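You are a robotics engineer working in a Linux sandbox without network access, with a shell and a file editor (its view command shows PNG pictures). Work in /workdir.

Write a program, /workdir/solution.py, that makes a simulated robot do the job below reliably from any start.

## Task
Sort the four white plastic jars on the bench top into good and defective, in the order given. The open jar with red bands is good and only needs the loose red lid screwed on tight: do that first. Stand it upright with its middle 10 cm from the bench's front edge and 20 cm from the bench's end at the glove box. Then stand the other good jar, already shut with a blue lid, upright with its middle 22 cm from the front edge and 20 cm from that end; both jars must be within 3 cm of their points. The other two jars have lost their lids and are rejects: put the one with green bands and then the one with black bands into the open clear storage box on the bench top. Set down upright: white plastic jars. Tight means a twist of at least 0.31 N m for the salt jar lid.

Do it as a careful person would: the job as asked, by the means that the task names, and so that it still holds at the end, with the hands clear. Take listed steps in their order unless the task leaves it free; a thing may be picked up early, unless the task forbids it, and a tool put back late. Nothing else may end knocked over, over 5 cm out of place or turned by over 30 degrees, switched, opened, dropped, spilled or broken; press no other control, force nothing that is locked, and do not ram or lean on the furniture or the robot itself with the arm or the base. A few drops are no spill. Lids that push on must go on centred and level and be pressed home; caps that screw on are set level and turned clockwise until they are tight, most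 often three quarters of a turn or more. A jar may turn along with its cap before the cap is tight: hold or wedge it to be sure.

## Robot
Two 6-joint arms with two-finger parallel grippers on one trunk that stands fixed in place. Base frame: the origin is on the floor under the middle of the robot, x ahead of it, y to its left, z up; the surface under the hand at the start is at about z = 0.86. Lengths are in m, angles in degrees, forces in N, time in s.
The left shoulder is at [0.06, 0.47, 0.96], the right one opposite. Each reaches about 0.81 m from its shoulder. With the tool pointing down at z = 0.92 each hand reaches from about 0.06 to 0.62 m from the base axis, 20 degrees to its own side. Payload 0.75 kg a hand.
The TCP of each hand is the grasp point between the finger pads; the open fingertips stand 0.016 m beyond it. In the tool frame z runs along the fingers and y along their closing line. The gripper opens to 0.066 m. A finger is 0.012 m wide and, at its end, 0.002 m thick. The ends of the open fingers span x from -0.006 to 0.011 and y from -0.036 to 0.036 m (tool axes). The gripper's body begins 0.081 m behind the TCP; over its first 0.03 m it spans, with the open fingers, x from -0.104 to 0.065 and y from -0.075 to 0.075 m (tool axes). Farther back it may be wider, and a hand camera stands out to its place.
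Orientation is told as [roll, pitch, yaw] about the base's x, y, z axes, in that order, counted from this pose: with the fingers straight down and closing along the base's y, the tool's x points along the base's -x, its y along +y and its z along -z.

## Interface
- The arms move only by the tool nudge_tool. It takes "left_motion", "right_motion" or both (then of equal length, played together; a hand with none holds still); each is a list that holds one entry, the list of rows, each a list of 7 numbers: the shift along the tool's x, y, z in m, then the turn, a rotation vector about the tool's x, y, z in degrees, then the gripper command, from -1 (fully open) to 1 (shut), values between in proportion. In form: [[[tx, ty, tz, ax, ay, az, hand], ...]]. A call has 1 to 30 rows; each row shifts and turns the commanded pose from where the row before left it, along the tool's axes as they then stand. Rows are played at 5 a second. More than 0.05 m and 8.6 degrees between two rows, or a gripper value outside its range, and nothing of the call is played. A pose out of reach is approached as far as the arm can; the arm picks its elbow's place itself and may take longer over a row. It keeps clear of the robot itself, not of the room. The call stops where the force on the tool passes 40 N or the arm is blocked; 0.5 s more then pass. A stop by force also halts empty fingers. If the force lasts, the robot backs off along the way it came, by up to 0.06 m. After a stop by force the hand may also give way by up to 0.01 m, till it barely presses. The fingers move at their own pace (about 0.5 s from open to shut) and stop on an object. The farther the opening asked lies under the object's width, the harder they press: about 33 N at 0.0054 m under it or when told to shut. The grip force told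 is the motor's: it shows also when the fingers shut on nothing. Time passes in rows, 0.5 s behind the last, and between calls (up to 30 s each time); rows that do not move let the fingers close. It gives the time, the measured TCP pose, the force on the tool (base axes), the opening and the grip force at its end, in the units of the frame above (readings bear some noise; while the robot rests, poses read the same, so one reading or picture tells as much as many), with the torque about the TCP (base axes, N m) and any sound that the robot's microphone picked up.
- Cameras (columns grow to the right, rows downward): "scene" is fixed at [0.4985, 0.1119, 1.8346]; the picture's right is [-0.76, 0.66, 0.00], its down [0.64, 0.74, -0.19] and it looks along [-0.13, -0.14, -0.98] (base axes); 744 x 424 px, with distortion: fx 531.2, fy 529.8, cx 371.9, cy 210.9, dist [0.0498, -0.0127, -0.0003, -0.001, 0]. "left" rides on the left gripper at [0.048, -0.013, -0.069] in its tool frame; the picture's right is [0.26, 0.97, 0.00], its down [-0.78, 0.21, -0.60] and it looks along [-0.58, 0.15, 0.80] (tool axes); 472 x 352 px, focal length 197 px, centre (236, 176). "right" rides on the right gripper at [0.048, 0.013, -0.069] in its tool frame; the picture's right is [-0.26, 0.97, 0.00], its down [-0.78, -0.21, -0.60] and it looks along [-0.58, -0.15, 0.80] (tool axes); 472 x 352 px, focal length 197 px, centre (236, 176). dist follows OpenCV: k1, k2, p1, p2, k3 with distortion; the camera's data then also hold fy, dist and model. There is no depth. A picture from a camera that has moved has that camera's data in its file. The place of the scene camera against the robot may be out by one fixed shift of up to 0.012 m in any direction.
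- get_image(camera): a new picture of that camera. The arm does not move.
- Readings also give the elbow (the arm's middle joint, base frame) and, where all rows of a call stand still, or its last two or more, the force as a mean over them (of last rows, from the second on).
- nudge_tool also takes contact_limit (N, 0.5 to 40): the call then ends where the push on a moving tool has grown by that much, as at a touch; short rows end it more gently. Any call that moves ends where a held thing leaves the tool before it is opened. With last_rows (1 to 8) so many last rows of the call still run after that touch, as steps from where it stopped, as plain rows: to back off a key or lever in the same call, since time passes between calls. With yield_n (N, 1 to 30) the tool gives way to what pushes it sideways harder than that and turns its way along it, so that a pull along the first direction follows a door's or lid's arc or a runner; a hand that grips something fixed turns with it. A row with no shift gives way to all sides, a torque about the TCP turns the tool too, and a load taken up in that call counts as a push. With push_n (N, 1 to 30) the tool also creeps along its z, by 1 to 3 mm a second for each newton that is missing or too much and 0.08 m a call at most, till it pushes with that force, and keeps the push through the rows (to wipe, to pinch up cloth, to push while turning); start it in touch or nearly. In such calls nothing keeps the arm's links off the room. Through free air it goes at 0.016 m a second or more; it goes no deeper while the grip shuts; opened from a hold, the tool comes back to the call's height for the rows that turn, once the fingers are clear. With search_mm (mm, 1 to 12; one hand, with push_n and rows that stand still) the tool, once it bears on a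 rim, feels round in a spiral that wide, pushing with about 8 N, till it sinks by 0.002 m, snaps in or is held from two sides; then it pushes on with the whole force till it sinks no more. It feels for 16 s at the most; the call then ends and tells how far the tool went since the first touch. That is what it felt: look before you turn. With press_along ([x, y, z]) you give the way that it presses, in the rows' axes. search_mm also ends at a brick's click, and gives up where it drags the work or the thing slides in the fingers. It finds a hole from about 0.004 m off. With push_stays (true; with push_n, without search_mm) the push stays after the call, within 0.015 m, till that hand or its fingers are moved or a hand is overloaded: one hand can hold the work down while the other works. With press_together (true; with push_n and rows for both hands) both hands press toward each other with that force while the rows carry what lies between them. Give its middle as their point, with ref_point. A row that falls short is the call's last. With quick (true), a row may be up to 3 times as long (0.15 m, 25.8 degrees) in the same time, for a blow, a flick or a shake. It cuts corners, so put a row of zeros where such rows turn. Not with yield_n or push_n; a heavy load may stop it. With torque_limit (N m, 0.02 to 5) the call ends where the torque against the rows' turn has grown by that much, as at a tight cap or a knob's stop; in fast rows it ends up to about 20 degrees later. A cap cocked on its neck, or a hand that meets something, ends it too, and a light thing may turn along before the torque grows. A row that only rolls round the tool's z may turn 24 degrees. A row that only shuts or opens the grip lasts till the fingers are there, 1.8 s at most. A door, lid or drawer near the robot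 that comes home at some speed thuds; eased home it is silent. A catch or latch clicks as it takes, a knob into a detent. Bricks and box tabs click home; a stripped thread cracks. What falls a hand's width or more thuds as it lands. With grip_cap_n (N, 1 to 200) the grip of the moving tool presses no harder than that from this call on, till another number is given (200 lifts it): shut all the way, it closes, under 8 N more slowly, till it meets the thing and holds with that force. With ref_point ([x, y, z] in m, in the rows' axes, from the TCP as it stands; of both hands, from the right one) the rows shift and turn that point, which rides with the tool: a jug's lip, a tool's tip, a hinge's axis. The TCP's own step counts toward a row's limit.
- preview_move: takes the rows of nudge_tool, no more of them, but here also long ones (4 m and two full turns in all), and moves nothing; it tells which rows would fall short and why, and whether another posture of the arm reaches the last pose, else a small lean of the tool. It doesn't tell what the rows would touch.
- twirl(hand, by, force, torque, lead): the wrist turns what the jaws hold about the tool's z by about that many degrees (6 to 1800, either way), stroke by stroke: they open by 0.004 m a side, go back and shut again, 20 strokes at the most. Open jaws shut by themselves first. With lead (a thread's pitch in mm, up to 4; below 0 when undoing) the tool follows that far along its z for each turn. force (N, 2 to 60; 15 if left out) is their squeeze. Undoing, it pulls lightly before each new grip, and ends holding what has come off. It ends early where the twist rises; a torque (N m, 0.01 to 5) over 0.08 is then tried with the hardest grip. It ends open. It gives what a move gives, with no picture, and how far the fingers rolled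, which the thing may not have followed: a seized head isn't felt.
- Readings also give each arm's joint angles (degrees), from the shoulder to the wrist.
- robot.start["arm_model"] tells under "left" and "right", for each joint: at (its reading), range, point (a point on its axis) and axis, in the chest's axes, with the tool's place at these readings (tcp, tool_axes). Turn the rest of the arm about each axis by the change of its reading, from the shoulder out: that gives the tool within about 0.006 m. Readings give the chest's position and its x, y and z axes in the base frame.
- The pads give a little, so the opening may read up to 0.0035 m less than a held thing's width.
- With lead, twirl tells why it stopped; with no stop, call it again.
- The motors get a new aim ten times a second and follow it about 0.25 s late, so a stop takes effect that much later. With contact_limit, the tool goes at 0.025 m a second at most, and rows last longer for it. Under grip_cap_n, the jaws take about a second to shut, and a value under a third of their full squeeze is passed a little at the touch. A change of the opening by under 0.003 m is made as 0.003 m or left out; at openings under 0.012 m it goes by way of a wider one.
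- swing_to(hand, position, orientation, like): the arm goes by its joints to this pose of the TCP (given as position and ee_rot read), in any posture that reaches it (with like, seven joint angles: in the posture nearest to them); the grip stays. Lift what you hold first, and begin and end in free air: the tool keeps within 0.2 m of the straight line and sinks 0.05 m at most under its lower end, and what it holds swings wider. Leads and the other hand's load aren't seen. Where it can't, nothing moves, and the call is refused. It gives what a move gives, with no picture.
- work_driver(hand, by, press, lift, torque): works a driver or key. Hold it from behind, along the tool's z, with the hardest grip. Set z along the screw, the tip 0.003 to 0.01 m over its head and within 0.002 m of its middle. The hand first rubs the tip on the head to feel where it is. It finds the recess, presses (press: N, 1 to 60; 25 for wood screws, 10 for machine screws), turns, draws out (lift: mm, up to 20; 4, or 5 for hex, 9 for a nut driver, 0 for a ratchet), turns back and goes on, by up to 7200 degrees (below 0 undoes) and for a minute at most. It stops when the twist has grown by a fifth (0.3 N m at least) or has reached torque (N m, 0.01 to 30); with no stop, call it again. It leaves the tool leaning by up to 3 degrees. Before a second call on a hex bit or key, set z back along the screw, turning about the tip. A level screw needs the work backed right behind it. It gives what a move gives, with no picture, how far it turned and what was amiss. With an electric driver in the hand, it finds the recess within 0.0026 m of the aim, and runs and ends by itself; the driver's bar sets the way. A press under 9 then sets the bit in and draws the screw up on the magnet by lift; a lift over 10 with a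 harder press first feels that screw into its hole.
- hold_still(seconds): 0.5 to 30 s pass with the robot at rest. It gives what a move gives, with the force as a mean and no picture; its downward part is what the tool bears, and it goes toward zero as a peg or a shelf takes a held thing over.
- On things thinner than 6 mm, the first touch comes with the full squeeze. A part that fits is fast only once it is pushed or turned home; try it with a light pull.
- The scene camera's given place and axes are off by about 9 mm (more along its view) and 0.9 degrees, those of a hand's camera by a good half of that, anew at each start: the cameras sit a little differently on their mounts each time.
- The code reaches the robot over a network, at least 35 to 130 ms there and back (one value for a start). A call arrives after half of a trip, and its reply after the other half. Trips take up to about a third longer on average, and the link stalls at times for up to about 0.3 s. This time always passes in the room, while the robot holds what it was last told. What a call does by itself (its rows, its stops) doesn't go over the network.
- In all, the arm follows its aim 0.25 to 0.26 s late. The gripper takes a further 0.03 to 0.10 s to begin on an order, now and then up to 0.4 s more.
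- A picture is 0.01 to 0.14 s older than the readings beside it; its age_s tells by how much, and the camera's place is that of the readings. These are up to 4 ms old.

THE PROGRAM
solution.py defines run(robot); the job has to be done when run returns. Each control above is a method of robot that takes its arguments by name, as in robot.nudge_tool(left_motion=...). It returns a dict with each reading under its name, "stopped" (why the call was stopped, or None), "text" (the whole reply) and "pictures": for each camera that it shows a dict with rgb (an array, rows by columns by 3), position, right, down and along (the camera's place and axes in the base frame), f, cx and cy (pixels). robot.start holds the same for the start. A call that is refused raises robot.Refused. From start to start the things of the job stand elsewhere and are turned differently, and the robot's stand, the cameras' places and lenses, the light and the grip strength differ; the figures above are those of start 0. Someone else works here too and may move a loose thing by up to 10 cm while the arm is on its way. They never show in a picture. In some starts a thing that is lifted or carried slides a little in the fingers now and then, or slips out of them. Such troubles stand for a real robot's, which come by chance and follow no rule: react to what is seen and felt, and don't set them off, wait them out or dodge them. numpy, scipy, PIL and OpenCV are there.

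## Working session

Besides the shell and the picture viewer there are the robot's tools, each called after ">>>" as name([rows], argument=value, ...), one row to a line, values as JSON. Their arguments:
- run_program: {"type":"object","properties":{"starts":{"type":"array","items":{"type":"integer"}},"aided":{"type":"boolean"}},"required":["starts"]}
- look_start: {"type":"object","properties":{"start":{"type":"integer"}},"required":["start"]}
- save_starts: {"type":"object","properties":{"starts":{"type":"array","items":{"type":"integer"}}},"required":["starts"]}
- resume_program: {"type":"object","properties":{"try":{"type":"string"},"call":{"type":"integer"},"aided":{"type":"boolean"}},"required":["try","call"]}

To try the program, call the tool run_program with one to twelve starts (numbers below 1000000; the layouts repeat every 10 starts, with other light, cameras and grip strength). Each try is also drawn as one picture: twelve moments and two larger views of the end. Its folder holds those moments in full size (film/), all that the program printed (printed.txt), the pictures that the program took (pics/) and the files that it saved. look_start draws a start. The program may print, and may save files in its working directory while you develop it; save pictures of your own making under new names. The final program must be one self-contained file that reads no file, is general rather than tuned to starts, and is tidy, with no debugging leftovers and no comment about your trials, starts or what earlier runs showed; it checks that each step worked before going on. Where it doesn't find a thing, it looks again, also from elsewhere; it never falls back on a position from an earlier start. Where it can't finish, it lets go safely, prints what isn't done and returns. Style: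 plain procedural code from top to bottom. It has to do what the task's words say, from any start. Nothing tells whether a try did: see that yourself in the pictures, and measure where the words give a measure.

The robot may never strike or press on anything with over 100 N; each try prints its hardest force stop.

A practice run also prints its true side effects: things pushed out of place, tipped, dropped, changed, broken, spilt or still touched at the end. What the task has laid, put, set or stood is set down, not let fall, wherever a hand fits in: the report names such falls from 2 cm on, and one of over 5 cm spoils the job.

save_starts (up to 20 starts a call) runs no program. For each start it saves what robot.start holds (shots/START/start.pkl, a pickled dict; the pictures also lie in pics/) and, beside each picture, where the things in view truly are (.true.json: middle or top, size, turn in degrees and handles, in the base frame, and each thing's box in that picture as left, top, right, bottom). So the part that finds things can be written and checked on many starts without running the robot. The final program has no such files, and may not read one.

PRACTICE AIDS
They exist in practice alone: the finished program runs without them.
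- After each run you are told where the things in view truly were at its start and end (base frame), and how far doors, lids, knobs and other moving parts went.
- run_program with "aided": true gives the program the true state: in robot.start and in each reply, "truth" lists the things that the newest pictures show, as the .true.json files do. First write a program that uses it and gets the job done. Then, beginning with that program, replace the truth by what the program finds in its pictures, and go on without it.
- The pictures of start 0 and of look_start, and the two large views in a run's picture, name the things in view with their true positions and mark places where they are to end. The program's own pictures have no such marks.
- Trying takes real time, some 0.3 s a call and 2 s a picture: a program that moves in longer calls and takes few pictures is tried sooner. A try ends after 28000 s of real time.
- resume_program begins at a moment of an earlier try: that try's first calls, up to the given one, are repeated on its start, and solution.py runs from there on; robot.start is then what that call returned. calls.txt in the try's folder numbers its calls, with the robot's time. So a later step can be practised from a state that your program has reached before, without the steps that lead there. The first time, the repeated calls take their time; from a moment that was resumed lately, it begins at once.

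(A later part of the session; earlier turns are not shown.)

>>> run_program(starts=[610,611,612,613,614,615,616,617,618,619])

```text
start 610: the program ran to its end; ended at 430 s after 386 calls; force stops 0; side effects: none; picture: runs/050_start610/film.png
truly, at the start (base frame, m): salt jar middle [0.401, 0.108, 0.906], turned 127.0 degrees; front strip of the bench top [0.42, -0.6, 0.86], turned -90.0 degrees; alumina jar middle [0.581, 0.082, 0.906], turned -171.0 degrees; zirconia jar middle [0.599, -0.058, 0.906], turned -111.0 degrees; top storage box middle [0.454, -0.302, 0.911], turned 176.0 degrees; carbon black jar middle [0.427, -0.072, 0.906], turned 33.0 degrees; salt jar lid middle [0.375, 0.01, 0.868], turned -90.0 degrees; alumina jar lid middle [0.581, 0.082, 0.948], turned -171.0 degrees; airlock door clamp middle [0.693, 0.095, 1.1], turned to -0.0 degrees (shut 0.0, open 90.0)
truly, at the end (base frame, m): salt jar middle [0.383, 0.244, 0.906], turned 128.0 degrees; front strip of the bench top [0.42, -0.6, 0.86], turned -90.0 degrees; alumina jar middle [0.505, 0.244, 0.906], turned -131.0 degrees; zirconia jar middle [0.459, -0.256, 0.91], turned -179.0 degrees; top storage box middle [0.454, -0.302, 0.911], turned 176.0 degrees; carbon black jar middle [0.451, -0.348, 0.91], turned 13.0 degrees; salt jar lid middle [0.383, 0.244, 0.949], turned 19.0 degrees; alumina jar lid middle [0.505, 0.244, 0.948], turned -131.0 degrees
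truly, parts that move: airlock door clamp turns from 0 (shut) to 90 (open) degrees: -0 at the start, -0 to -0 on the way, -0 at the end; argon refill valve turns from 0 (shut) to 90 (open) degrees: -0 at the start, -0 to -0 on the way, -0 at the end; box lamp button slides from 0 (shut) to 2 (open) mm: -0 at the start, -0 to -0 on the way, -0 at the end; vacuum valve turns from 0 (shut) to 90 (open) degrees: -0 at the start, -0 to -0 on the way, -0 at the end; vacuum pump button slides from 0 (shut) to 2 (open) mm: -0 at the start, -0 to -0 on the way, -0 at the end; airlock door turns from 0 (shut) to 100 (open) degrees: 0 at the start, 0 to 0 on the way, 0 at the end; balance tare button slides from 0 (shut) to 2 (open) mm: -0 at the start, -0 to -0 on the way, -0 at the end; balance left door slides from 0 (shut) to 150 (open) mm: 0 at the start, 0 to 0 on the way, 0 at the end
Done.

start 611: the program ran to its end; ended at 506 s after 479 calls; force stops 0; side effects: none; picture: runs/050_start611/film.png
truly, at the start (base frame, m): salt jar middle [0.316, 0.092, 0.906], turned -176.0 degrees; front strip of the bench top [0.37, -0.5, 0.86], turned -90.0 degrees; alumina jar middle [0.515, 0.073, 0.906], turned -114.0 degrees; zirconia jar middle [0.513, -0.062, 0.906], turned -71.0 degrees; top storage box middle [0.342, -0.296, 0.911], turned 24.0 degrees; carbon black jar middle [0.355, -0.083, 0.906], turned -105.0 degrees; salt jar lid middle [0.29, 0.0, 0.868], turned -90.0 degrees; alumina jar lid middle [0.515, 0.073, 0.948], turned -114.0 degrees; teaspoon middle [0.54, -0.37, 0.867], turned -86.0 degrees; airlock door clamp middle [0.643, 0.195, 1.1], turned to -0.0 degrees (shut 0.0, open 90.0); sponge middle [0.56, 0.18, 0.876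]; balance tare button middle [0.652, -0.4, 0.917], slid to -0.0 (shut 0.0, open 0.002)
truly, at the end (base frame, m): salt jar middle [0.327, 0.346, 0.906], turned -176.0 degrees; front strip of the bench top [0.37, -0.5, 0.86], turned -90.0 degrees; alumina jar middle [0.447, 0.346, 0.906], turned -114.0 degrees; zirconia jar middle [0.377, -0.33, 0.91], turned -89.0 degrees; top storage box middle [0.342, -0.296, 0.911], turned 24.0 degrees; carbon black jar middle [0.313, -0.227, 0.91], turned -109.0 degrees; salt jar lid middle [0.327, 0.346, 0.949], turned 8.0 degrees; alumina jar lid middle [0.447, 0.346, 0.948], turned -114.0 degrees
truly, parts that move: airlock door clamp turns from 0 (shut) to 90 (open) degrees: -0 at the start, -0 to -0 on the way, -0 at the end; balance tare button slides from 0 (shut) to 2 (open) mm: -0 at the start, -0 to -0 on the way, -0 at the end; argon refill valve turns from 0 (shut) to 90 (open) degrees: -0 at the start, -0 to -0 on the way, -0 at the end; vacuum valve turns from 0 (shut) to 90 (open) degrees: -0 at the start, -0 to -0 on the way, -0 at the end; box lamp button slides from 0 (shut) to 2 (open) mm: -0 at the start, -0 to -0 on the way, -0 at the end; vacuum pump button slides from 0 (shut) to 2 (open) mm: -0 at the start, -0 to -0 on the way, -0 at the end; airlock door turns from 0 (shut) to 100 (open) degrees: 0 at the start, 0 to 0 on the way, 0 at the end; balance left door slides from 0 (shut) to 150 (open) mm: 0 at the start, 0 to 0 on the way, 0 at the end
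The jar with green bands has slipped out of the fingers.
Lost sight of the jar with green bands.
Done.

start 612: the program ran to its end; ended at 486 s after 442 calls; force stops 0; side effects: none; picture: runs/050_start612/film.png
truly, at the start (base frame, m): salt jar middle [0.38, 0.015, 0.906], turned -90.0 degrees; front strip of the bench top [0.42, -0.6, 0.86], turned -90.0 degrees; alumina jar middle [0.552, -0.022, 0.906], turned 55.0 degrees; zirconia jar middle [0.538, -0.147, 0.906], turned -94.0 degrees; top storage box middle [0.412, -0.4, 0.911], turned 9.0 degrees; carbon black jar middle [0.396, -0.16, 0.906], turned 7.0 degrees; salt jar lid middle [0.34, -0.065, 0.868], turned -90.0 degrees; alumina jar lid middle [0.552, -0.022, 0.948], turned 55.0 degrees; airlock door clamp middle [0.693, 0.095, 1.1], turned to -0.0 degrees (shut 0.0, open 90.0); sponge middle [0.61, 0.115, 0.876]
truly, at the end (base frame, m): salt jar middle [0.383, 0.247, 0.906], turned -92.0 degrees; front strip of the bench top [0.42, -0.6, 0.86], turned -90.0 degrees; alumina jar middle [0.502, 0.248, 0.906], turned 74.0 degrees; zirconia jar middle [0.436, -0.443, 0.91], turned -93.0 degrees; top storage box middle [0.412, -0.4, 0.911], turned 9.0 degrees; carbon black jar middle [0.389, -0.358, 0.91], turned 6.0 degrees; salt jar lid middle [0.383, 0.247, 0.949], turned 10.0 degrees; alumina jar lid middle [0.502, 0.248, 0.948], turned 74.0 degrees
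truly, parts that move: airlock door clamp turns from 0 (shut) to 90 (open) degrees: -0 at the start, -0 to -0 on the way, -0 at the end; argon refill valve turns from 0 (shut) to 90 (open) degrees: -0 at the start, -0 to -0 on the way, -0 at the end; box lamp button slides from 0 (shut) to 2 (open) mm: -0 at the start, -0 to -0 on the way, -0 at the end; vacuum valve turns from 0 (shut) to 90 (open) degrees: -0 at the start, -0 to -0 on the way, -0 at the end; vacuum pump button slides from 0 (shut) to 2 (open) mm: -0 at the start, -0 to -0 on the way, -0 at the end; airlock door turns from 0 (shut) to 100 (open) degrees: 0 at the start, 0 to 0 on the way, 0 at the end; balance left door slides from 0 (shut) to 150 (open) mm: 0 at the start, 0 to 0 on the way, 0 at the end; balance tare button slides from 0 (shut) to 2 (open) mm: -0 at the start, -0 to -0 on the way, -0 at the end
Trouble: the jar with green bands has been moved.
Done.

start 613: the program ran to its end; ended at 377 s after 343 calls; force stops 0; side effects: none; picture: runs/050_start613/film.png
truly, at the start (base frame, m): salt jar middle [0.385, 0.126, 0.906], turned 118.0 degrees; front strip of the bench top [0.42, -0.55, 0.86], turned -90.0 degrees; alumina jar middle [0.541, 0.096, 0.906], turned -33.0 degrees; zirconia jar middle [0.537, -0.053, 0.906], turned -177.0 degrees; top storage box middle [0.396, -0.299, 0.911], turned 109.0 degrees; carbon black jar middle [0.382, -0.084, 0.906], turned -131.0 degrees; salt jar lid middle [0.34, 0.027, 0.868], turned -90.0 degrees; alumina jar lid middle [0.541, 0.096, 0.948], turned -33.0 degrees; airlock door clamp middle [0.693, 0.145, 1.1], turned to -0.0 degrees (shut 0.0, open 90.0); sponge middle [0.61, 0.207, 0.876]; argon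 refill valve middle [0.683, 0.297, 1.025], turned to -0.0 degrees (shut 0.0, open 90.0); marker pen middle [0.6, 0.367, 0.869], turned -82.0 degrees
truly, at the end (base frame, m): salt jar middle [0.381, 0.298, 0.906], turned 118.0 degrees; front strip of the bench top [0.42, -0.55, 0.86], turned -90.0 degrees; alumina jar middle [0.502, 0.297, 0.906], turned -33.0 degrees; zirconia jar middle [0.464, -0.261, 0.91], turned -177.0 degrees; top storage box middle [0.396, -0.299, 0.911], turned 109.0 degrees; carbon black jar middle [0.35, -0.301, 0.91], turned -131.0 degrees; salt jar lid middle [0.381, 0.298, 0.949], turned 10.0 degrees; alumina jar lid middle [0.502, 0.297, 0.948], turned -33.0 degrees
truly, parts that move: airlock door clamp turns from 0 (shut) to 90 (open) degrees: -0 at the start, -0 to -0 on the way, -0 at the end; argon refill valve turns from 0 (shut) to 90 (open) degrees: -0 at the start, -0 to -0 on the way, -0 at the end; box lamp button slides from 0 (shut) to 2 (open) mm: -0 at the start, -0 to -0 on the way, -0 at the end; vacuum valve turns from 0 (shut) to 90 (open) degrees: -0 at the start, -0 to -0 on the way, -0 at the end; vacuum pump button slides from 0 (shut) to 2 (open) mm: -0 at the start, -0 to -0 on the way, -0 at the end; airlock door turns from 0 (shut) to 100 (open) degrees: 0 at the start, 0 to 0 on the way, 0 at the end; balance tare button slides from 0 (shut) to 2 (open) mm: -0 at the start, -0 to -0 on the way, -0 at the end; balance left door slides from 0 (shut) to 150 (open) mm: 0 at the start, 0 to 0 on the way, 0 at the end
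Done.

start 614: the program ran to its end; ended at 428 s after 381 calls; force stops 0; side effects: none; picture: runs/050_start614/film.png
truly, at the start (base frame, m): salt jar middle [0.348, 0.051, 0.906], turned -4.0 degrees; front strip of the bench top [0.37, -0.6, 0.86], turned -90.0 degrees; alumina jar middle [0.513, 0.028, 0.906], turned -12.0 degrees; zirconia jar middle [0.498, -0.108, 0.906], turned -78.0 degrees; top storage box middle [0.333, -0.363, 0.911], turned -144.0 degrees; carbon black jar middle [0.35, -0.146, 0.906], turned -90.0 degrees; salt jar lid middle [0.29, -0.046, 0.868], turned -90.0 degrees; alumina jar lid middle [0.513, 0.028, 0.948], turned -12.0 degrees; airlock door clamp middle [0.643, 0.095, 1.1], turned to -0.0 degrees (shut 0.0, open 90.0); sponge middle [0.56, 0.134, 0.876]; argon refill valve middle [0.633, 0.247, 1.025], turned to -0.0 degrees (shut 0.0, open 90.0); marker pen middle [0.55, 0.294, 0.869], turned -82.0 degrees
truly, at the end (base frame, m): salt jar middle [0.33, 0.245, 0.906], turned -5.0 degrees; front strip of the bench top [0.37, -0.6, 0.86], turned -90.0 degrees; alumina jar middle [0.451, 0.246, 0.906], turned 38.0 degrees; zirconia jar middle [0.375, -0.395, 0.91], turned -78.0 degrees; top storage box middle [0.333, -0.363, 0.911], turned -144.0 degrees; carbon black jar middle [0.31, -0.33, 0.91], turned -99.0 degrees; salt jar lid middle [0.33, 0.245, 0.949], turned 8.0 degrees; alumina jar lid middle [0.451, 0.246, 0.948], turned 38.0 degrees
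truly, parts that move: airlock door clamp turns from 0 (shut) to 90 (open) degrees: -0 at the start, -0 to -0 on the way, -0 at the end; argon refill valve turns from 0 (shut) to 90 (open) degrees: -0 at the start, -0 to -0 on the way, -0 at the end; box lamp button slides from 0 (shut) to 2 (open) mm: -0 at the start, -0 to -0 on the way, -0 at the end; vacuum valve turns from 0 (shut) to 90 (open) degrees: -0 at the start, -0 to -0 on the way, -0 at the end; vacuum pump button slides from 0 (shut) to 2 (open) mm: -0 at the start, -0 to -0 on the way, -0 at the end; airlock door turns from 0 (shut) to 100 (open) degrees: 0 at the start, 0 to 0 on the way, 0 at the end; balance tare button slides from 0 (shut) to 2 (open) mm: -0 at the start, -0 to -0 on the way, -0 at the end; balance left door slides from 0 (shut) to 150 (open) mm: 0 at the start, 0 to 0 on the way, 0 at the end
Done.

start 615: the program ran to its end; ended at 359 s after 330 calls; force stops 0; side effects: none; picture: runs/050_start615/film.png
truly, at the start (base frame, m): salt jar middle [0.395, 0.095, 0.906], turned 139.0 degrees; front strip of the bench top [0.37, -0.6, 0.86], turned -90.0 degrees; alumina jar middle [0.575, 0.072, 0.906], turned -127.0 degrees; zirconia jar middle [0.576, -0.071, 0.906], turned -153.0 degrees; top storage box middle [0.377, -0.314, 0.911], turned -24.0 degrees; carbon black jar middle [0.399, -0.092, 0.906], turned 127.0 degrees; salt jar lid middle [0.348, 0.01, 0.868], turned -90.0 degrees; alumina jar lid middle [0.575, 0.072, 0.948], turned -127.0 degrees; airlock door clamp middle [0.643, 0.095, 1.1], turned to -0.0 degrees (shut 0.0, open 90.0); argon refill valve middle [0.633, 0.247, 1.025], turned to -0.0 degrees (shut 0.0, open 90.0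); vacuum valve middle [0.633, 0.382, 1.025], turned to -0.0 degrees (shut 0.0, open 90.0); sponge middle [0.618, 0.19, 0.876]; box lamp button middle [0.657, 0.247, 0.925], slid to -0.0 (shut 0.0, open 0.002); marker pen middle [0.608, 0.35, 0.869], turned -82.0 degrees
truly, at the end (base frame, m): salt jar middle [0.329, 0.245, 0.906], turned 138.0 degrees; front strip of the bench top [0.37, -0.6, 0.86], turned -90.0 degrees; alumina jar middle [0.448, 0.248, 0.906], turned -66.0 degrees; zirconia jar middle [0.395, -0.239, 0.91], turned -124.0 degrees; top storage box middle [0.377, -0.314, 0.911], turned -24.0 degrees; carbon black jar middle [0.373, -0.362, 0.91], turned 127.0 degrees; salt jar lid middle [0.329, 0.245, 0.949], turned 9.0 degrees; alumina jar lid middle [0.448, 0.248, 0.948], turned -66.0 degrees
truly, parts that move: airlock door clamp turns from 0 (shut) to 90 (open) degrees: -0 at the start, -0 to -0 on the way, -0 at the end; argon refill valve turns from 0 (shut) to 90 (open) degrees: -0 at the start, -0 to -0 on the way, -0 at the end; vacuum valve turns from 0 (shut) to 90 (open) degrees: -0 at the start, -0 to -0 on the way, -0 at the end; box lamp button slides from 0 (shut) to 2 (open) mm: -0 at the start, -0 to -0 on the way, -0 at the end; vacuum pump button slides from 0 (shut) to 2 (open) mm: -0 at the start, -0 to -0 on the way, -0 at the end; airlock door turns from 0 (shut) to 100 (open) degrees: 0 at the start, 0 to 0 on the way, 0 at the end; balance tare button slides from 0 (shut) to 2 (open) mm: -0 at the start, -0 to -0 on the way, -0 at the end; balance left door slides from 0 (shut) to 150 (open) mm: 0 at the start, 0 to 0 on the way, 0 at the end
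Done.

start 616: the program ran to its end; ended at 522 s after 474 calls; force stops 0; side effects: none; picture: runs/050_start616/film.png
truly, at the start (base frame, m): salt jar middle [0.465, -0.029, 0.906], turned 161.0 degrees; front strip of the bench top [0.52, -0.6, 0.86], turned -90.0 degrees; alumina jar middle [0.654, -0.064, 0.906], turned 149.0 degrees; zirconia jar middle [0.683, -0.2, 0.906], turned -48.0 degrees; top storage box middle [0.501, -0.414, 0.911], turned -53.0 degrees; carbon black jar middle [0.49, -0.224, 0.906], turned -174.0 degrees; salt jar lid middle [0.44, -0.117, 0.868], turned -90.0 degrees; alumina jar lid middle [0.654, -0.064, 0.948], turned 149.0 degrees
truly, at the end (base frame, m): salt jar middle [0.479, 0.247, 0.906], turned 164.0 degrees; front strip of the bench top [0.52, -0.6, 0.86], turned -90.0 degrees; alumina jar middle [0.598, 0.246, 0.906], turned 159.0 degrees; zirconia jar middle [0.554, -0.359, 0.91], turned -9.0 degrees; top storage box middle [0.501, -0.414, 0.911], turned -53.0 degrees; carbon black jar middle [0.475, -0.451, 0.91], turned 176.0 degrees; salt jar lid middle [0.479, 0.247, 0.949], turned 10.0 degrees
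truly, parts that move: airlock door clamp turns from 0 (shut) to 90 (open) degrees: -0 at the start, -0 to -0 on the way, -0 at the end; argon refill valve turns from 0 (shut) to 90 (open) degrees: -0 at the start, -0 to -0 on the way, -0 at the end; box lamp button slides from 0 (shut) to 2 (open) mm: -0 at the start, -0 to -0 on the way, -0 at the end; vacuum valve turns from 0 (shut) to 90 (open) degrees: -0 at the start, -0 to -0 on the way, -0 at the end; vacuum pump button slides from 0 (shut) to 2 (open) mm: -0 at the start, -0 to -0 on the way, -0 at the end; airlock door turns from 0 (shut) to 100 (open) degrees: 0 at the start, 0 to 0 on the way, 0 at the end; balance tare button slides from 0 (shut) to 2 (open) mm: -0 at the start, -0 to -0 on the way, -0 at the end; balance left door slides from 0 (shut) to 150 (open) mm: 0 at the start, 0 to 0 on the way, 0 at the end
Done.

start 617: the program ran to its end; ended at 469 s after 394 calls; force stops 0; side effects: none; picture: runs/050_start617/film.png
truly, at the start (base frame, m): salt jar middle [0.431, 0.19, 0.906], turned 25.0 degrees; front strip of the bench top [0.37, -0.5, 0.86], turned -90.0 degrees; alumina jar middle [0.609, 0.154, 0.906], turned -14.0 degrees; zirconia jar middle [0.584, 0.044, 0.906], turned -127.0 degrees; top storage box middle [0.428, -0.154, 0.911], turned 80.0 degrees; carbon black jar middle [0.441, 0.022, 0.906], turned 106.0 degrees; salt jar lid middle [0.385, 0.11, 0.868], turned -90.0 degrees; airlock door clamp middle [0.643, 0.195, 1.1], turned to -0.0 degrees (shut 0.0, open 90.0); alumina jar lid middle [0.609, 0.154, 0.948], turned -14.0 degrees; teaspoon middle [0.54, -0.37, 0.867], turned -86.0 degrees; argon refill valve middle [0.633, 0.347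, 1.025], turned to -0.0 degrees (shut 0.0, open 90.0); balance tare button middle [0.652, -0.4, 0.917], slid to -0.0 (shut 0.0, open 0.002)
truly, at the end (base frame, m): salt jar middle [0.334, 0.348, 0.906], turned 25.0 degrees; front strip of the bench top [0.37, -0.5, 0.86], turned -90.0 degrees; alumina jar middle [0.452, 0.349, 0.906], turned 66.0 degrees; zirconia jar middle [0.476, -0.147, 0.91], turned -102.0 degrees; top storage box middle [0.428, -0.154, 0.911], turned 80.0 degrees; carbon black jar middle [0.386, -0.145, 0.91], turned 126.0 degrees; salt jar lid middle [0.334, 0.348, 0.949], turned 10.0 degrees; alumina jar lid middle [0.452, 0.349, 0.948], turned 66.0 degrees
truly, parts that move: airlock door clamp turns from 0 (shut) to 90 (open) degrees: -0 at the start, -0 to -0 on the way, -0 at the end; argon refill valve turns from 0 (shut) to 90 (open) degrees: -0 at the start, -0 to -0 on the way, -0 at the end; balance tare button slides from 0 (shut) to 2 (open) mm: -0 at the start, -0 to -0 on the way, -0 at the end; box lamp button slides from 0 (shut) to 2 (open) mm: -0 at the start, -0 to -0 on the way, -0 at the end; vacuum valve turns from 0 (shut) to 90 (open) degrees: -0 at the start, -0 to -0 on the way, -0 at the end; vacuum pump button slides from 0 (shut) to 2 (open) mm: -0 at the start, -0 to -0 on the way, -0 at the end; airlock door turns from 0 (shut) to 100 (open) degrees: 0 at the start, 0 to 0 on the way, 0 at the end; balance left door slides from 0 (shut) to 150 (open) mm: 0 at the start, 0 to 0 on the way, 0 at the end
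Trouble: the jar with green bands has been moved.
Done.

start 618: the program ran to its end; ended at 442 s after 402 calls; force stops 0; side effects: none; picture: runs/050_start618/film.png
truly, at the start (base frame, m): salt jar middle [0.42, 0.195, 0.906], turned 80.0 degrees; front strip of the bench top [0.37, -0.5, 0.86], turned -90.0 degrees; alumina jar middle [0.592, 0.177, 0.906], turned 118.0 degrees; zirconia jar middle [0.625, 0.019, 0.906], turned -156.0 degrees; top storage box middle [0.355, -0.239, 0.911], turned -3.0 degrees; carbon black jar middle [0.443, 0.008, 0.906], turned -99.0 degrees; salt jar lid middle [0.376, 0.11, 0.868], turned -90.0 degrees; airlock door clamp middle [0.643, 0.195, 1.1], turned to -0.0 degrees (shut 0.0, open 90.0); alumina jar lid middle [0.592, 0.177, 0.948], turned 118.0 degrees; teaspoon middle [0.54, -0.37, 0.867], turned -86.0 degrees; argon refill valve middle [0.633, 0.347, 1.025], turned to -0.0 degrees (shut 0.0, open 90.0); balance tare button middle [0.652, -0.4, 0.917], slid to -0.0 (shut 0.0, open 0.002)
truly, at the end (base frame, m): salt jar middle [0.333, 0.347, 0.906], turned 80.0 degrees; front strip of the bench top [0.37, -0.5, 0.86], turned -90.0 degrees; alumina jar middle [0.454, 0.348, 0.906], turned 168.0 degrees; zirconia jar middle [0.37, -0.196, 0.91], turned 176.0 degrees; top storage box middle [0.355, -0.239, 0.911], turned -3.0 degrees; carbon black jar middle [0.351, -0.283, 0.91], turned -144.0 degrees; salt jar lid middle [0.333, 0.347, 0.949], turned -7.0 degrees; alumina jar lid middle [0.454, 0.348, 0.948], turned 168.0 degrees
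truly, parts that move: airlock door clamp turns from 0 (shut) to 90 (open) degrees: -0 at the start, -0 to -0 on the way, -0 at the end; argon refill valve turns from 0 (shut) to 90 (open) degrees: -0 at the start, -0 to -0 on the way, -0 at the end; balance tare button slides from 0 (shut) to 2 (open) mm: -0 at the start, -0 to -0 on the way, -0 at the end; box lamp button slides from 0 (shut) to 2 (open) mm: -0 at the start, -0 to -0 on the way, -0 at the end; vacuum valve turns from 0 (shut) to 90 (open) degrees: -0 at the start, -0 to -0 on the way, -0 at the end; vacuum pump button slides from 0 (shut) to 2 (open) mm: -0 at the start, -0 to -0 on the way, -0 at the end; airlock door turns from 0 (shut) to 100 (open) degrees: 0 at the start, 0 to 0 on the way, 0 at the end; balance left door slides from 0 (shut) to 150 (open) mm: 0 at the start, 0 to 0 on the way, 0 at the end
Done.

start 619: the program ran to its end; ended at 507 s after 389 calls; force stops 0; side effects: none; picture: runs/050_start619/film.png
truly, at the start (base frame, m): salt jar middle [0.344, 0.125, 0.906], turned 82.0 degrees; front strip of the bench top [0.37, -0.5, 0.86], turned -90.0 degrees; alumina jar middle [0.522, 0.091, 0.906], turned -101.0 degrees; zirconia jar middle [0.519, -0.036, 0.906], turned 43.0 degrees; top storage box middle [0.367, -0.199, 0.911], turned -80.0 degrees; carbon black jar middle [0.35, -0.029, 0.906], turned -8.0 degrees; salt jar lid middle [0.29, 0.044, 0.868], turned -90.0 degrees; alumina jar lid middle [0.522, 0.091, 0.948], turned -101.0 degrees; airlock door clamp middle [0.643, 0.195, 1.1], turned to -0.0 degrees (shut 0.0, open 90.0); sponge middle [0.56, 0.224, 0.876]; argon refill valve middle [0.633, 0.347, 1.025], turned to -0.0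 degrees (shut 0.0, open 90.0); marker pen middle [0.55, 0.384, 0.869], turned -82.0 degrees
truly, at the end (base frame, m): salt jar middle [0.333, 0.351, 0.906], turned 77.0 degrees; front strip of the bench top [0.37, -0.5, 0.86], turned -90.0 degrees; alumina jar middle [0.454, 0.351, 0.906], turned -122.0 degrees; zirconia jar middle [0.414, -0.028, 0.889], turned -144.0 degrees; top storage box middle [0.367, -0.199, 0.911], turned -80.0 degrees; carbon black jar middle [0.349, -0.029, 0.906], turned -8.0 degrees; salt jar lid middle [0.333, 0.351, 0.949], turned -10.0 degrees; alumina jar lid middle [0.454, 0.351, 0.948], turned -122.0 degrees
truly, parts that move: airlock door clamp turns from 0 (shut) to 90 (open) degrees: -0 at the start, -0 to -0 on the way, -0 at the end; argon refill valve turns from 0 (shut) to 90 (open) degrees: -0 at the start, -0 to -0 on the way, -0 at the end; box lamp button slides from 0 (shut) to 2 (open) mm: -0 at the start, -0 to -0 on the way, -0 at the end; vacuum valve turns from 0 (shut) to 90 (open) degrees: -0 at the start, -0 to -0 on the way, -0 at the end; balance tare button slides from 0 (shut) to 2 (open) mm: -0 at the start, -0 to -0 on the way, -0 at the end; vacuum pump button slides from 0 (shut) to 2 (open) mm: -0 at the start, -0 to -0 on the way, -0 at the end; airlock door turns from 0 (shut) to 100 (open) degrees: 0 at the start, 0 to 0 on the way, 0 at the end; balance left door slides from 0 (shut) to 150 (open) mm: 0 at the start, 0 to 0 on the way, 0 at the end
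The jar with green bands has slipped out of the fingers.
Lost sight of the jar with green bands.
The jar with green bands lies on its side.
Lost sight of the jar with green bands.
The jar with green bands lies on its side.
Trouble: no hand gets at the jar with green bands where it lies.
The jar with green bands lies on its side.
Trouble: no hand gets at the jar with green bands where it lies.
The jar with green bands lies on its side.
Trouble: no hand gets at the jar with green bands where it lies.
Not done: putting the jar with green bands into the box; putting the jar with black bands into the box.
```

View /workdir/runs/050_start619/film.png

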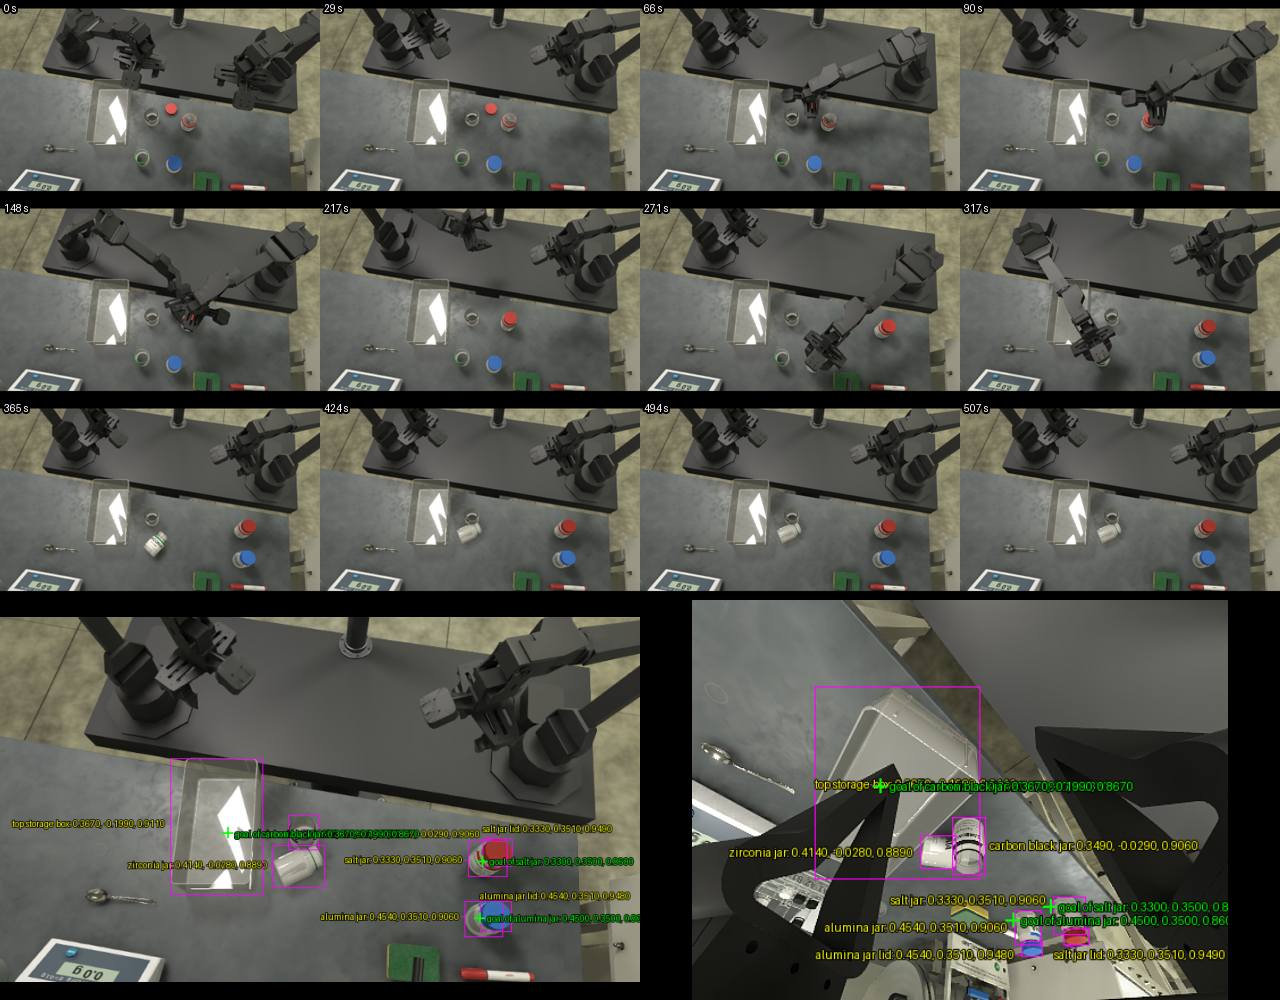

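```bash
cd /workdir; cat src/j_right.py src/h_plan.py src/d_clear.py; tail -n 75 runs/050_start619/calls.txt | cut -c1-110
```

```text
# ---------------------------------------------------------------- standing a toppled jar up

# Tool axes, in the jar's own, for gripping its body as it lies. Those from the mouth's side also let it be stood up.
BODY_GRIPS = np.array([aim(tilt * DEG, spin * DEG) @ turn(2, flip) for tilt, spin, flip
                       in product((35, 48, 60, 74, 90, 105, 120, 135), (-24, -12, 0, 12, 24), (0, np.pi))])
MOUTH_GRIPS = BODY_GRIPS[BODY_GRIPS[:, 2, 2] < -0.1]


def body_point(place, pitch):
    return place + (BODY_GRIP if pitch == UPRIGHT else JAR_RADIUS) * UP


def body_costs(world, hand, name, place, pitch, yaws, grips, bend, margin):
    """The cost of each of the grips on the jar's body if it rests at the place, for each of the yaws."""
    axes = leaning(pitch, np.array(yaws)[:, None]) @ grips
    return reach_costs(world, hand, body_point(place, pitch), axes, bend, (name,), margin) + np.abs(axes[..., 2, 1])


def turning_way(world, name, plan, margin):
    """The joint vectors that lift the lying jar, turn it on its way, and lower it nearly to its new place, or None."""
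    start, end = body_point(place_of(world, name), LYING), body_point(plan["spot"], plan["pitch"]) + 0.014 * UP
    shares, yaw = np.r_[np.zeros(8), np.linspace(0, 1, 45), np.ones(8)], spot_of(world, name)[2]
    axes = leaning(LYING + shares * (plan["pitch"] - LYING), yaw + shares * wrap(plan["yaw"] - yaw)) @ plan["grip"]
    for height in BENCH_Z + JAR_SWEEP + np.array([0.025, BOX[2] + 0.012]):
        high = np.linspace(np.r_[start[:2], height], np.r_[end[:2], height], 45)
        points = np.r_[np.linspace(start, high[0], 8), high, np.linspace(high[-1], end, 8)]
        path = grip_joints(world, plan["hand"], points, axes, plan["bend"])
        if np.abs(np.diff(path, axis=0)).max() < 15 * DEG and room_gaps(world, high, JAR_SWEEP, (name,)).min() > 0:
            if np.isfinite(strain(world, plan["hand"], path, (name,), margin)).all():
                return path
    return None


def plan_righting(world, name):
    """A way to stand the lying jar up, where it is or on a free spot,
    or else to lay it down so that it can then be stood up."""
    place, yaw = place_of(world, name), spot_of(world, name)[2]
    spots = free_spots(world, name, place)
    spots = np.r_[[place], spots[::len(spots) // 12 + 1]]
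    onward = np.min([[sum(body_costs(world, hand, name, spot, pitch, HEADINGS, MOUTH_GRIPS, 1, 1.0)
                          for pitch in (LYING, UPRIGHT)) for spot in spots] for hand in HANDS], axis=(0, -1))
    for margin, pitch in ((1.0, UPRIGHT), (0.75, UPRIGHT), (1.0, LYING), (0.55, UPRIGHT), (0.55, LYING)):
        plans, grips = [], MOUTH_GRIPS if pitch == UPRIGHT else BODY_GRIPS
        for hand, bend in product(HANDS, BENDS):
            picks = body_costs(world, hand, name, place, LYING, [yaw], grips, bend, margin)[0]
            best = np.argsort(picks)[:min(12, np.isfinite(picks).sum())]
            for spot, later in zip(spots, onward) if len(best) else ():
                costs = picks[best] + body_costs(world, hand, name, spot, pitch, HEADINGS, grips[best], bend, margin)
                costs += 0.3 * np.abs(wrap(HEADINGS - yaw))[:, None] + 2 * length(spot - place)
                costs += later[:, None] if pitch == LYING else 0
                plans += [{"cost": costs[y, k], "hand": hand, "bend": bend, "grip": grips[best[k]], "spot": spot,
                           "pitch": pitch, "yaw": HEADINGS[y]} for y, k in np.argwhere(np.isfinite(costs))]
        for plan in sorted(plans, key=lambda plan: plan["cost"])[:1200:3]:
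            if turning_way(world, name, plan, margin) is not None:
                return plan
    raise Trouble(f"no hand gets at {TITLES[name]} where it lies")


def turn_over(world, name, plan):
    """Grips the lying jar and sets it down again as planned. If the hand is stopped, it lowers what it still holds."""
    hand = plan["hand"]
    park(world, other_hand(hand))
    axes = leaning(LYING, spot_of(world, name)[2]) @ plan["grip"]
    reach_for(world, hand, name, JAR_RADIUS * UP, axes, plan["bend"], stages=(HOVER, 0.045, 0))
    path = turning_way(world, name, plan, 0.3)
    if path is None:
        raise Trouble(f"no way to turn {TITLES[name]}")
    close_on(world, hand, name)
    if follow(world, hand, path[1:]):
        call(world, "hold_still", seconds=1.0)
        if world["opening"][hand] > 0.038:
            tcp, axes = tool_now(world, hand)
            slide(world, hand, np.r_[tcp[:2], BENCH_Z + JAR_RADIUS], axes, contact_limit=15)
        raise Lost(name)
    axes = leaning(plan["pitch"], plan["yaw"]) @ plan["grip"]
    tcp = body_point(plan["spot"], plan["pitch"]) - axes @ GRIP_POINT
    for lift, tries in ((0.006, 3), (-0.002, 0)):
        move_to(world, hand, tcp + lift * UP, axes, 0.002, tries)
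    if plan["pitch"] == UPRIGHT:
        world["lying"].remove(name)
    let_go(world, hand, name, np.r_[plan["spot"][:2], plan["yaw"]])


def stand_up(world, name):
    print(f"{TITLES[name].capitalize()} lies on its side.")
    for _ in range(3):
        turn_over(world, name, plan_righting(world, name))
        if name not in world["lying"]:
            return
    raise Trouble(f"no way to stand {TITLES[name]} up")


# ---------------------------------------------------------------- planning grips and ways

GRIP_POINT = np.array([0.003, 0.0, 0.006])
HOVER = 0.07
TILTS, BENDS, HEADINGS = np.array([0, 15, 30, 45, 60, 72, 82]) * DEG, np.array([1, -1]), np.arange(-180, 180, 10) * DEG


def grip_height(world, name):
    """Jars are taken by the neck or the lid, but by the body while the lid lies loose on them."""
    return LID_GRIP if name == "lid" else BODY_GRIP if world["lids"].get(name) == LID_LOOSE else NECK_GRIP


def grip_joints(world, hand, point, axes, bend, back=0.0):
    """The joint vectors that have the point between the fingers, or that far ahead of them."""
    return true_joints(world, hand, point - axes @ (GRIP_POINT + back * UP), axes, bend)


def strain(world, hand, q, skip, margin=1.0, other=None):
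    """A cost for coming close to things, to a straight elbow or to a straight wrist; infinite within the margin."""
    gap = clearance(world, hand, q, skip, home(other_hand(hand)) if other is None else other)
    elbow, wrist = q[..., 2], np.abs(q[..., 4])
    cost = np.maximum(0.03 - gap, 0) * 60 + np.maximum(62 * DEG - elbow, 0) * 5 + np.maximum(40 * DEG - wrist, 0) * 2
    allowed = (gap > 0.012 * margin) & (wrist > 15 * DEG * margin) & (elbow > (20 + 20 * margin) * DEG)
    return np.where(allowed, cost + 0.1 * np.abs(q[..., 3]) + 0.05 * np.abs(q[..., 5]), np.inf)


def reach_costs(world, hand, point, axes, bend, skip, margin):
    """The worst strain on the way in to a grip at the point, for an array of tool axes."""
    q = np.array([grip_joints(world, hand, point, axes, bend, back) for back in (0, HOVER / 2, HOVER)])
    return strain(world, hand, q, skip, margin).max(axis=0)


def grip_costs(world, hand, name, foot, margin=1.0):
    """The cost of gripping the thing at this place, for each tilt, bend of the wrist and heading."""
    tilt, bend, heading = np.meshgrid(TILTS, BENDS, HEADINGS, indexing="ij")
    point, axes = foot + grip_height(world, name) * UP, aim(tilt, heading)
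    lifted = grip_joints(world, hand, point + (0.125 if in_box(world, foot) else 0.03) * UP, axes, bend)
    skip = (name, "salt") if foot[2] > BENCH_Z + 0.05 else (name,)
    slant = (1.5 if name == "lid" else 0.4) * tilt + 2 * (tilt > 75 * DEG)
    return slant + np.maximum(reach_costs(world, hand, point, axes, bend, skip, margin),
                              strain(world, hand, lifted, skip, margin))


def route(world, name, start, end):
    """Points for the foot of a carried thing: low over the bare bench, higher where flat things may lie,
    and round jars where that is shorter than over them. Also the share of the way at each point."""
    span = length((end - start)[:2])
    shares = np.linspace(0, 1, int(span / 0.012) + 2)
    aside = np.cross(UP, end - start) / (span + 1e-6)
    routes = []
    for swerve in (0, 0.03, -0.03, 0.06, -0.06, 0.1, -0.1, 0.14, -0.14):
        points = start + shares[:, None] * (end - start) + np.sin(np.pi * shares)[:, None] * swerve * aside
        points[:, 2] = BENCH_Z
        depth = from_corner(world, points)[:, 0]
        blocked = (room_gaps(world, points + 0.008 * UP, 0.03, (name,)) < 0.012) | in_box(world, points)
        lift = np.where(blocked, BOX[2] + 0.02, np.where(depth > 0.24, 0.045, 0.022))
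        points[:, 2] += (lift - 2 * length(points[:, None] - points)).max(axis=1)
        steps = length(np.diff(points[:, :2], axis=0))
        routes.append((steps @ (1 + 20 * lift[1:] + 10 * (depth[1:] < 0.035)), points))
    points = min(routes, key=lambda entry: entry[0])[1]
    rise, fall = (np.linspace(a, b, int(length(b - a) / 0.012) + 2) for a, b in ((start, points[0]), (points[-1], end)))
    return np.r_[rise[:-1], points, fall[1:]], np.r_[np.zeros(len(rise) - 1), shares, np.ones(len(fall) - 1)]


def plan_carry(world, hand, name, start, pick_costs, targets, margin=1.0):
    """The cheapest way to carry the thing from the start to one of the targets, or None."""
    plans = []
    swings = wrap(HEADINGS - HEADINGS[:, None])
    for target in targets if np.isfinite(pick_costs).any() else ():
        put_costs = grip_costs(world, hand, name, target, margin)
        costs = pick_costs[..., None] + put_costs[..., None, :] + 0.2 * np.abs(swings)
        feet, shares = route(world, name, start, target)
        for index in np.argsort(costs, axis=None)[:min(200, np.isfinite(costs).sum())]:
            t, b, first, last = grip = np.unravel_index(index, costs.shape)
            if plans and costs[grip] > min(plan["cost"] for plan in plans):
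                break
            axes = aim(TILTS[t], HEADINGS[first] + shares * swings[first, last])
            path = grip_joints(world, hand, feet + grip_height(world, name) * UP, axes, BENDS[b])
            worst = strain(world, hand, path[shares < 1], (name,), margin).max()
            if np.isfinite(worst) and np.abs(np.diff(path, axis=0)).max() < 25 * DEG:
                plans.append({"cost": costs[grip] + worst, "hand": hand, "pick": (t, b, first), "put": (t, b, last),
                              "target": target, "path": path[:np.argmax(shares == 1) + 1]})
                if len(plans) % 3 == 0:
                    break
    return min(plans, key=lambda plan: plan["cost"], default=None)


def plan_move(world, name, start, targets, margin=1.0):
    """The cheapest way for either hand to take the thing from the start to one of the targets, or None."""
    plans = [plan_carry(world, hand, name, start, grip_costs(world, hand, name, start, margin), targets, margin)
             for hand in HANDS]
    return min(filter(None, plans), key=lambda plan: plan["cost"], default=None)


def free_spots(world, name, near, room=0.045):
    """Places on the bare front of the bench with that much room around the thing, the nearest to near first."""
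    offsets = np.stack(np.meshgrid(np.arange(0.06, 0.23, 0.02), np.arange(-0.8, -0.1, 0.02)), axis=-1).reshape(-1, 2)
    spots = np.c_[to_base(world, offsets), np.full(len(offsets), BENCH_Z)]
    spots = spots[(room_gaps(world, spots + 0.008 * UP, 0.03, (name,)) > room) & ~in_box(world, spots)]
    return spots[np.argsort(length(spots[:, :2] - near[:2]))]


def plan_next_move(world, name, targets):
    """A move to one of the targets, or else to a free spot from which a second move gets there.
    The margins are cut only where nothing else works."""
    if not targets:
        raise Trouble(f"there is no room for {TITLES[name]} where it is to go")
    start = place_of(world, name)
    spots = free_spots(world, name, (start + np.mean(targets, axis=0) + [0.6, 0, 0]) / 4)
    for margin, some_spots in ((1.0, spots[:90:6]), (1.0, spots[90::12]), (0.75, spots[::9]), (0.55, spots[::9])):
        best = plan_move(world, name, start, targets, margin)
        if best is not None and best["cost"] < 3.5:
            return best
        choices = [(best["cost"], best)] if best else []
        for spot in some_spots:
            first = plan_move(world, name, start, [spot], margin)
            second = first and plan_move(world, name, spot, targets)
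            if second:
                choices.append((max(first["cost"], second["cost"]) + 1, dict(first, halfway=True)))
                if len(choices) > 3:
                    break
        if choices:
            return min(choices, key=lambda choice: choice[0])[1]
    raise Trouble(f"no way to move {TITLES[name]}")


def targets_for(world, name, goal):
    """Where the thing's foot may go. The goal is "mouth" for the salt jar's, "box", or a place on the bench."""
    if not isinstance(goal, str):
        return [goal] if room_gaps(world, goal + 0.008 * UP, 0.03, (name,)) > 0.004 else []
    if goal == "mouth":
        return [place_of(world, "salt") + LID_LOOSE * UP]
    origin, axes = pose_in(world, world["slot"]["box"])
    others = [place_of(world, other) for other in things(world) if other in JARS and other != name]
    others = [other for other in others if in_box(world, other)]
    rows = (-0.075, -0.045, 0.045, 0.075) + ((-0.015, 0.015) if others else ())
    spots = [origin + axes @ (x, y, BOX_FLOOR) for y in rows for x in (-0.015, 0, 0.015)]
    return [spot for spot in spots if all(length(spot - other) > 0.08 for other in others)]


# ---------------------------------------------------------------- clearance

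# The hand as spheres (x, y, z, radius) in tool axes; a finger's y is counted from its gripping face.
FINGER_SPHERES = np.array([(3, 1, 11, 5), (2, 4, -2, 8), (7, 9, -19, 10), (-7, 9, -19, 10), (15, 15, -39, 13),
                           (-15, 15, -39, 13), (14, 17, -61, 14), (-14, 17, -61, 14)]) / 1000
FINGER_ROOTS = [5, 7, 13, 15]
BODY_SPHERES = np.array([(x, y, -91, 17) for x in (-10, 10) for y in (-63, -42, -21, 0, 21, 42, 63)]
                        + [(x, y, z, 17) for x, z in ((-88, -110), (-80, -126), (-66, -120)) for y in (-9, 9)]
                        + [(-45, 0, -124, 16), (34, 0, -90, 11)]
                        + [(0, 0, -122, 31), (0, 0, -160, 34), (0, 0, -200, 38)]) / 1000
FOREARM_SPHERES = [(0.17, 0.037), (0.33, 0.035), (0.5, 0.028), (0.67, 0.028), (0.83, 0.034), (1.0, 0.045)]
UPPER_ARM_SPHERES = [(0.25, 0.05), (0.5, 0.05), (0.75, 0.05), (1.0, 0.07)]
# What is built onto the bench, as low and high corners counted from the bench's corner at the glove box.
FURNITURE = [((0.07, 0.015, 0), (1, 1, 1.2)),               # glove box
             ((0.42, -0.30, 0), (1, 0.02, 0.6)),            # airlock and its panel
             ((0.383, -0.265, 0.145), (0.43, -0.02, 0.185)),  # valve handles
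             ((0.331, -0.37, 0.23), (0.49, -0.35, 0.25)),   # handle of the door clamp
             ((0.425, -0.365, 0.08), (1, -0.29, 0.45)),     # airlock door
             ((0.53, -0.40, 0.1), (1, -0.30, 0.4)),         # its handle
             ((0.40, -1.03, 0), (1, -0.79, 0.09)),          # balance
             ((0.49, -1.03, 0), (1, -0.79, 0.4)),           # its draught shield
             ((0.51, -0.79, 0), (0.65, -0.64, 0.1))]        # vial rack


def arm_spheres(world, hand, q, opening):
    """Centres and radii of spheres that cover an arm, the fingers first, for an array of joint vectors."""
    tcp, axes, wrist, elbow = true_tool(world, hand, q)
    finger = FINGER_SPHERES + [0, opening / 2, 0, 0]
    lens = world["mount"][hand][0] + arm_errors(world, hand)[12:15]
    spheres = np.r_[finger, finger * [1, -1, 1, 1], BODY_SPHERES, [np.r_[lens + [0.002, 0, -0.011], 0.015]]]
    centres = [tcp[..., None, :] + spheres[:, :3] @ np.swapaxes(axes, -1, -2)]
    radii = [spheres[:, 3]]
    for start, end, chain in ((wrist, elbow, FOREARM_SPHERES), (elbow, world["shoulder"][hand], UPPER_ARM_SPHERES)):
        shares, sizes = np.array(chain).T
        centres.append(start[..., None, :] + shares[:, None] * (end - start)[..., None, :])
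        radii.append(sizes)
    return np.concatenate(centres, axis=-2), np.concatenate(radii)


def blocks(world, skip):
    """The furniture and the box's walls as (origin, axes, low corner, high corner)."""
    found = []
    if world["corner"] is not None:
        origin, axes = np.r_[world["corner"][:2], BENCH_Z], turn(2, world["corner"][2])
        found += [(origin, axes, np.array(low), np.array(high)) for low, high in FURNITURE]
    if "box" in world["slot"] and "box" not in skip:
        origin, axes = pose_in(world, world["slot"]["box"])
        x, y = BOX[:2]
        for side in (1, -1):
            for low in ((x - 0.006, -y, 0), (-x, y - 0.006, 0)):
                ends = np.array([low, BOX]) * [side, side, 1]
                found.append((origin, axes, ends.min(axis=0), ends.max(axis=0)))
    return found


def room_gaps(world, centres, radii, skip):
    """Each sphere's distance from the furniture and from the things that are not to be skipped."""
    gaps = np.full(centres.shape[:-1], 1.0)
    for origin, axes, low, high in blocks(world, skip):
        local = (centres - origin) @ axes
        gaps = np.minimum(gaps, length(np.maximum(np.maximum(low - local, local - high), 0)))
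    for name in things(world):
        if name != "box" and name not in skip:
            offset = centres - place_of(world, name)
            drums = [(0.0255, 0.016)] if name == "lid" else [(JAR_RADIUS, 0.068), (0.0255, 0.096)]
            for radius, top in [(JAR_SWEEP, 2 * JAR_RADIUS)] if name in world["lying"] else drums:
                beside, above = length(offset[..., :2]) - radius, offset[..., 2] - top
                gaps = np.minimum(gaps, np.hypot(np.maximum(beside, 0), np.maximum(above, 0)))
    return gaps - radii


def other_hand(hand):
    return HANDS[1 - HANDS.index(hand)]


def clearance(world, hand, q, skip=(), other=None):
    """The arm's least distance from anything, for an array of joint vectors; -1 where the joints can't be so.
    The other arm is taken as it stands, at the joints given as other, or left out if other is False."""
    q = np.asarray(q)
    limits = world["limits"][hand]
    valid = ((q > limits[:, 0] + 4 * DEG) & (q < limits[:, 1] - 4 * DEG)).all(axis=-1) & (q[..., 2] > 20 * DEG)
    centres, radii = arm_spheres(world, hand, q[valid], FULL_OPENING)
    gaps = room_gaps(world, centres, radii, skip)
    above = centres[..., :-1, 2] - radii[:-1] - BENCH_Z + 0.008
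    above[..., :2 * len(FINGER_SPHERES)] += 0.015
    own = length(centres[..., :-10, :2] - world["shoulder"][hand][:2]) - radii[:-10] - 0.08
    least = np.min([gaps.min(axis=-1), above.min(axis=-1), own.min(axis=-1)], axis=0)
    if other is not False:
        idle = other_hand(hand)
        others, sizes = arm_spheres(world, idle, world["q"][idle] if other is None else other, world["opening"][idle])
        between = (centres ** 2).sum(axis=-1)[..., None] + (others ** 2).sum(axis=-1) - 2 * centres @ others.T
        least = np.minimum(least, (np.sqrt(np.maximum(between, 0)) - radii[:, None] - sizes).min(axis=(-1, -2)))
    result = np.full(q.shape[:-1], -1.0)
    result[valid] = least
    return result


315 355.0 s hold_still
316 355.1 s get_image
317 356.7 s swing_to
318 358.0 s swing_to
319 359.1 s hold_still
320 359.1 s get_image
321 360.9 s swing_to
322 362.3 s swing_to
323 363.3 s hold_still
324 363.4 s get_image
325 364.9 s swing_to
326 396.4 s swing_to
327 397.9 s swing_to
328 399.5 s swing_to
329 401.0 s swing_to
330 402.0 s hold_still
331 402.1 s get_image
332 402.5 s get_image
333 404.0 s nudge_tool
334 404.8 s nudge_tool
335 405.8 s hold_still
336 405.9 s get_image
337 407.5 s nudge_tool
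338 408.3 s nudge_tool
339 409.8 s nudge_tool
340 412.3 s nudge_tool
341 413.9 s hold_still
342 415.4 s nudge_tool
343 417.0 s nudge_tool
344 418.6 s swing_to
345 420.1 s swing_to
346 421.7 s swing_to
347 423.3 s swing_to
348 424.4 s hold_still
349 424.4 s get_image
350 426.2 s swing_to
351 427.3 s swing_to
352 428.3 s hold_still
353 428.4 s get_image
354 430.2 s swing_to
355 431.2 s hold_still
356 431.3 s get_image
357 433.1 s swing_to
358 434.5 s swing_to
359 435.6 s hold_still
360 435.6 s get_image
361 437.4 s swing_to
362 438.9 s swing_to
363 439.9 s hold_still
364 439.9 s get_image
365 441.8 s swing_to
366 443.3 s swing_to
367 444.3 s hold_still
368 444.4 s get_image
369 446.4 s swing_to
370 447.6 s swing_to
371 448.7 s swing_to
372 449.7 s hold_still
373 449.8 s get_image
374 451.5 s swing_to
375 452.6 s hold_still
376 452.6 s get_image
377 454.4 s swing_to
378 455.8 s swing_to
379 456.9 s hold_still
380 456.9 s get_image
381 458.8 s swing_to
382 460.2 s swing_to
383 461.3 s hold_still
384 461.3 s get_image
385 462.9 s swing_to
386 494.0 s hold_still
387 494.0 s get_image
388 500.6 s get_image
389 507.1 s get_image
```

```bash
cd /workdir && cp solution.py tmp/solution_v049.py && cat > solution.py <<'E'
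def run(robot):
    print(robot.start["text"][:900])
    for cam in ("scene", "left", "right"):
        robot.get_image(camera=cam)
E
ls runs/050_start619/pics | tail -n 22; cat pm.py
```

```text
391_left.json
391_left.png
395_left.json
395_left.png
399_left.json
399_left.png
403_left.json
403_left.png
409_right.json
409_right.png
412_right.json
412_right.png
416_right.json
416_right.png
420_right.json
420_right.png
424_scene.json
424_scene.png
425_scene.json
425_scene.png
426_scene.json
426_scene.png
import cv2,numpy as np,sys
# pm.py RUNDIR name name ... (program's own pictures)
d='/workdir/runs/'+sys.argv[1]+'/pics/'
def g(n):
    i=cv2.imread(d+n+'.png'); i=i[:,88:656] if 'scene' in n else i[::-1,::-1]; i=cv2.resize(i,(472,352),interpolation=cv2.INTER_AREA); cv2.putText(i,n,(5,20),0,.6,(0,255,255),2); return i
ims=[g(n) for n in sys.argv[2:]]; k=3 if len(ims)!=4 else 2; ims+=[ims[0]*0]*(-len(ims)%k)
cv2.imwrite('/workdir/tmp/a.png',np.vstack([np.hstack(ims[i:i+k]) for i in range(0,len(ims),k)]))
```

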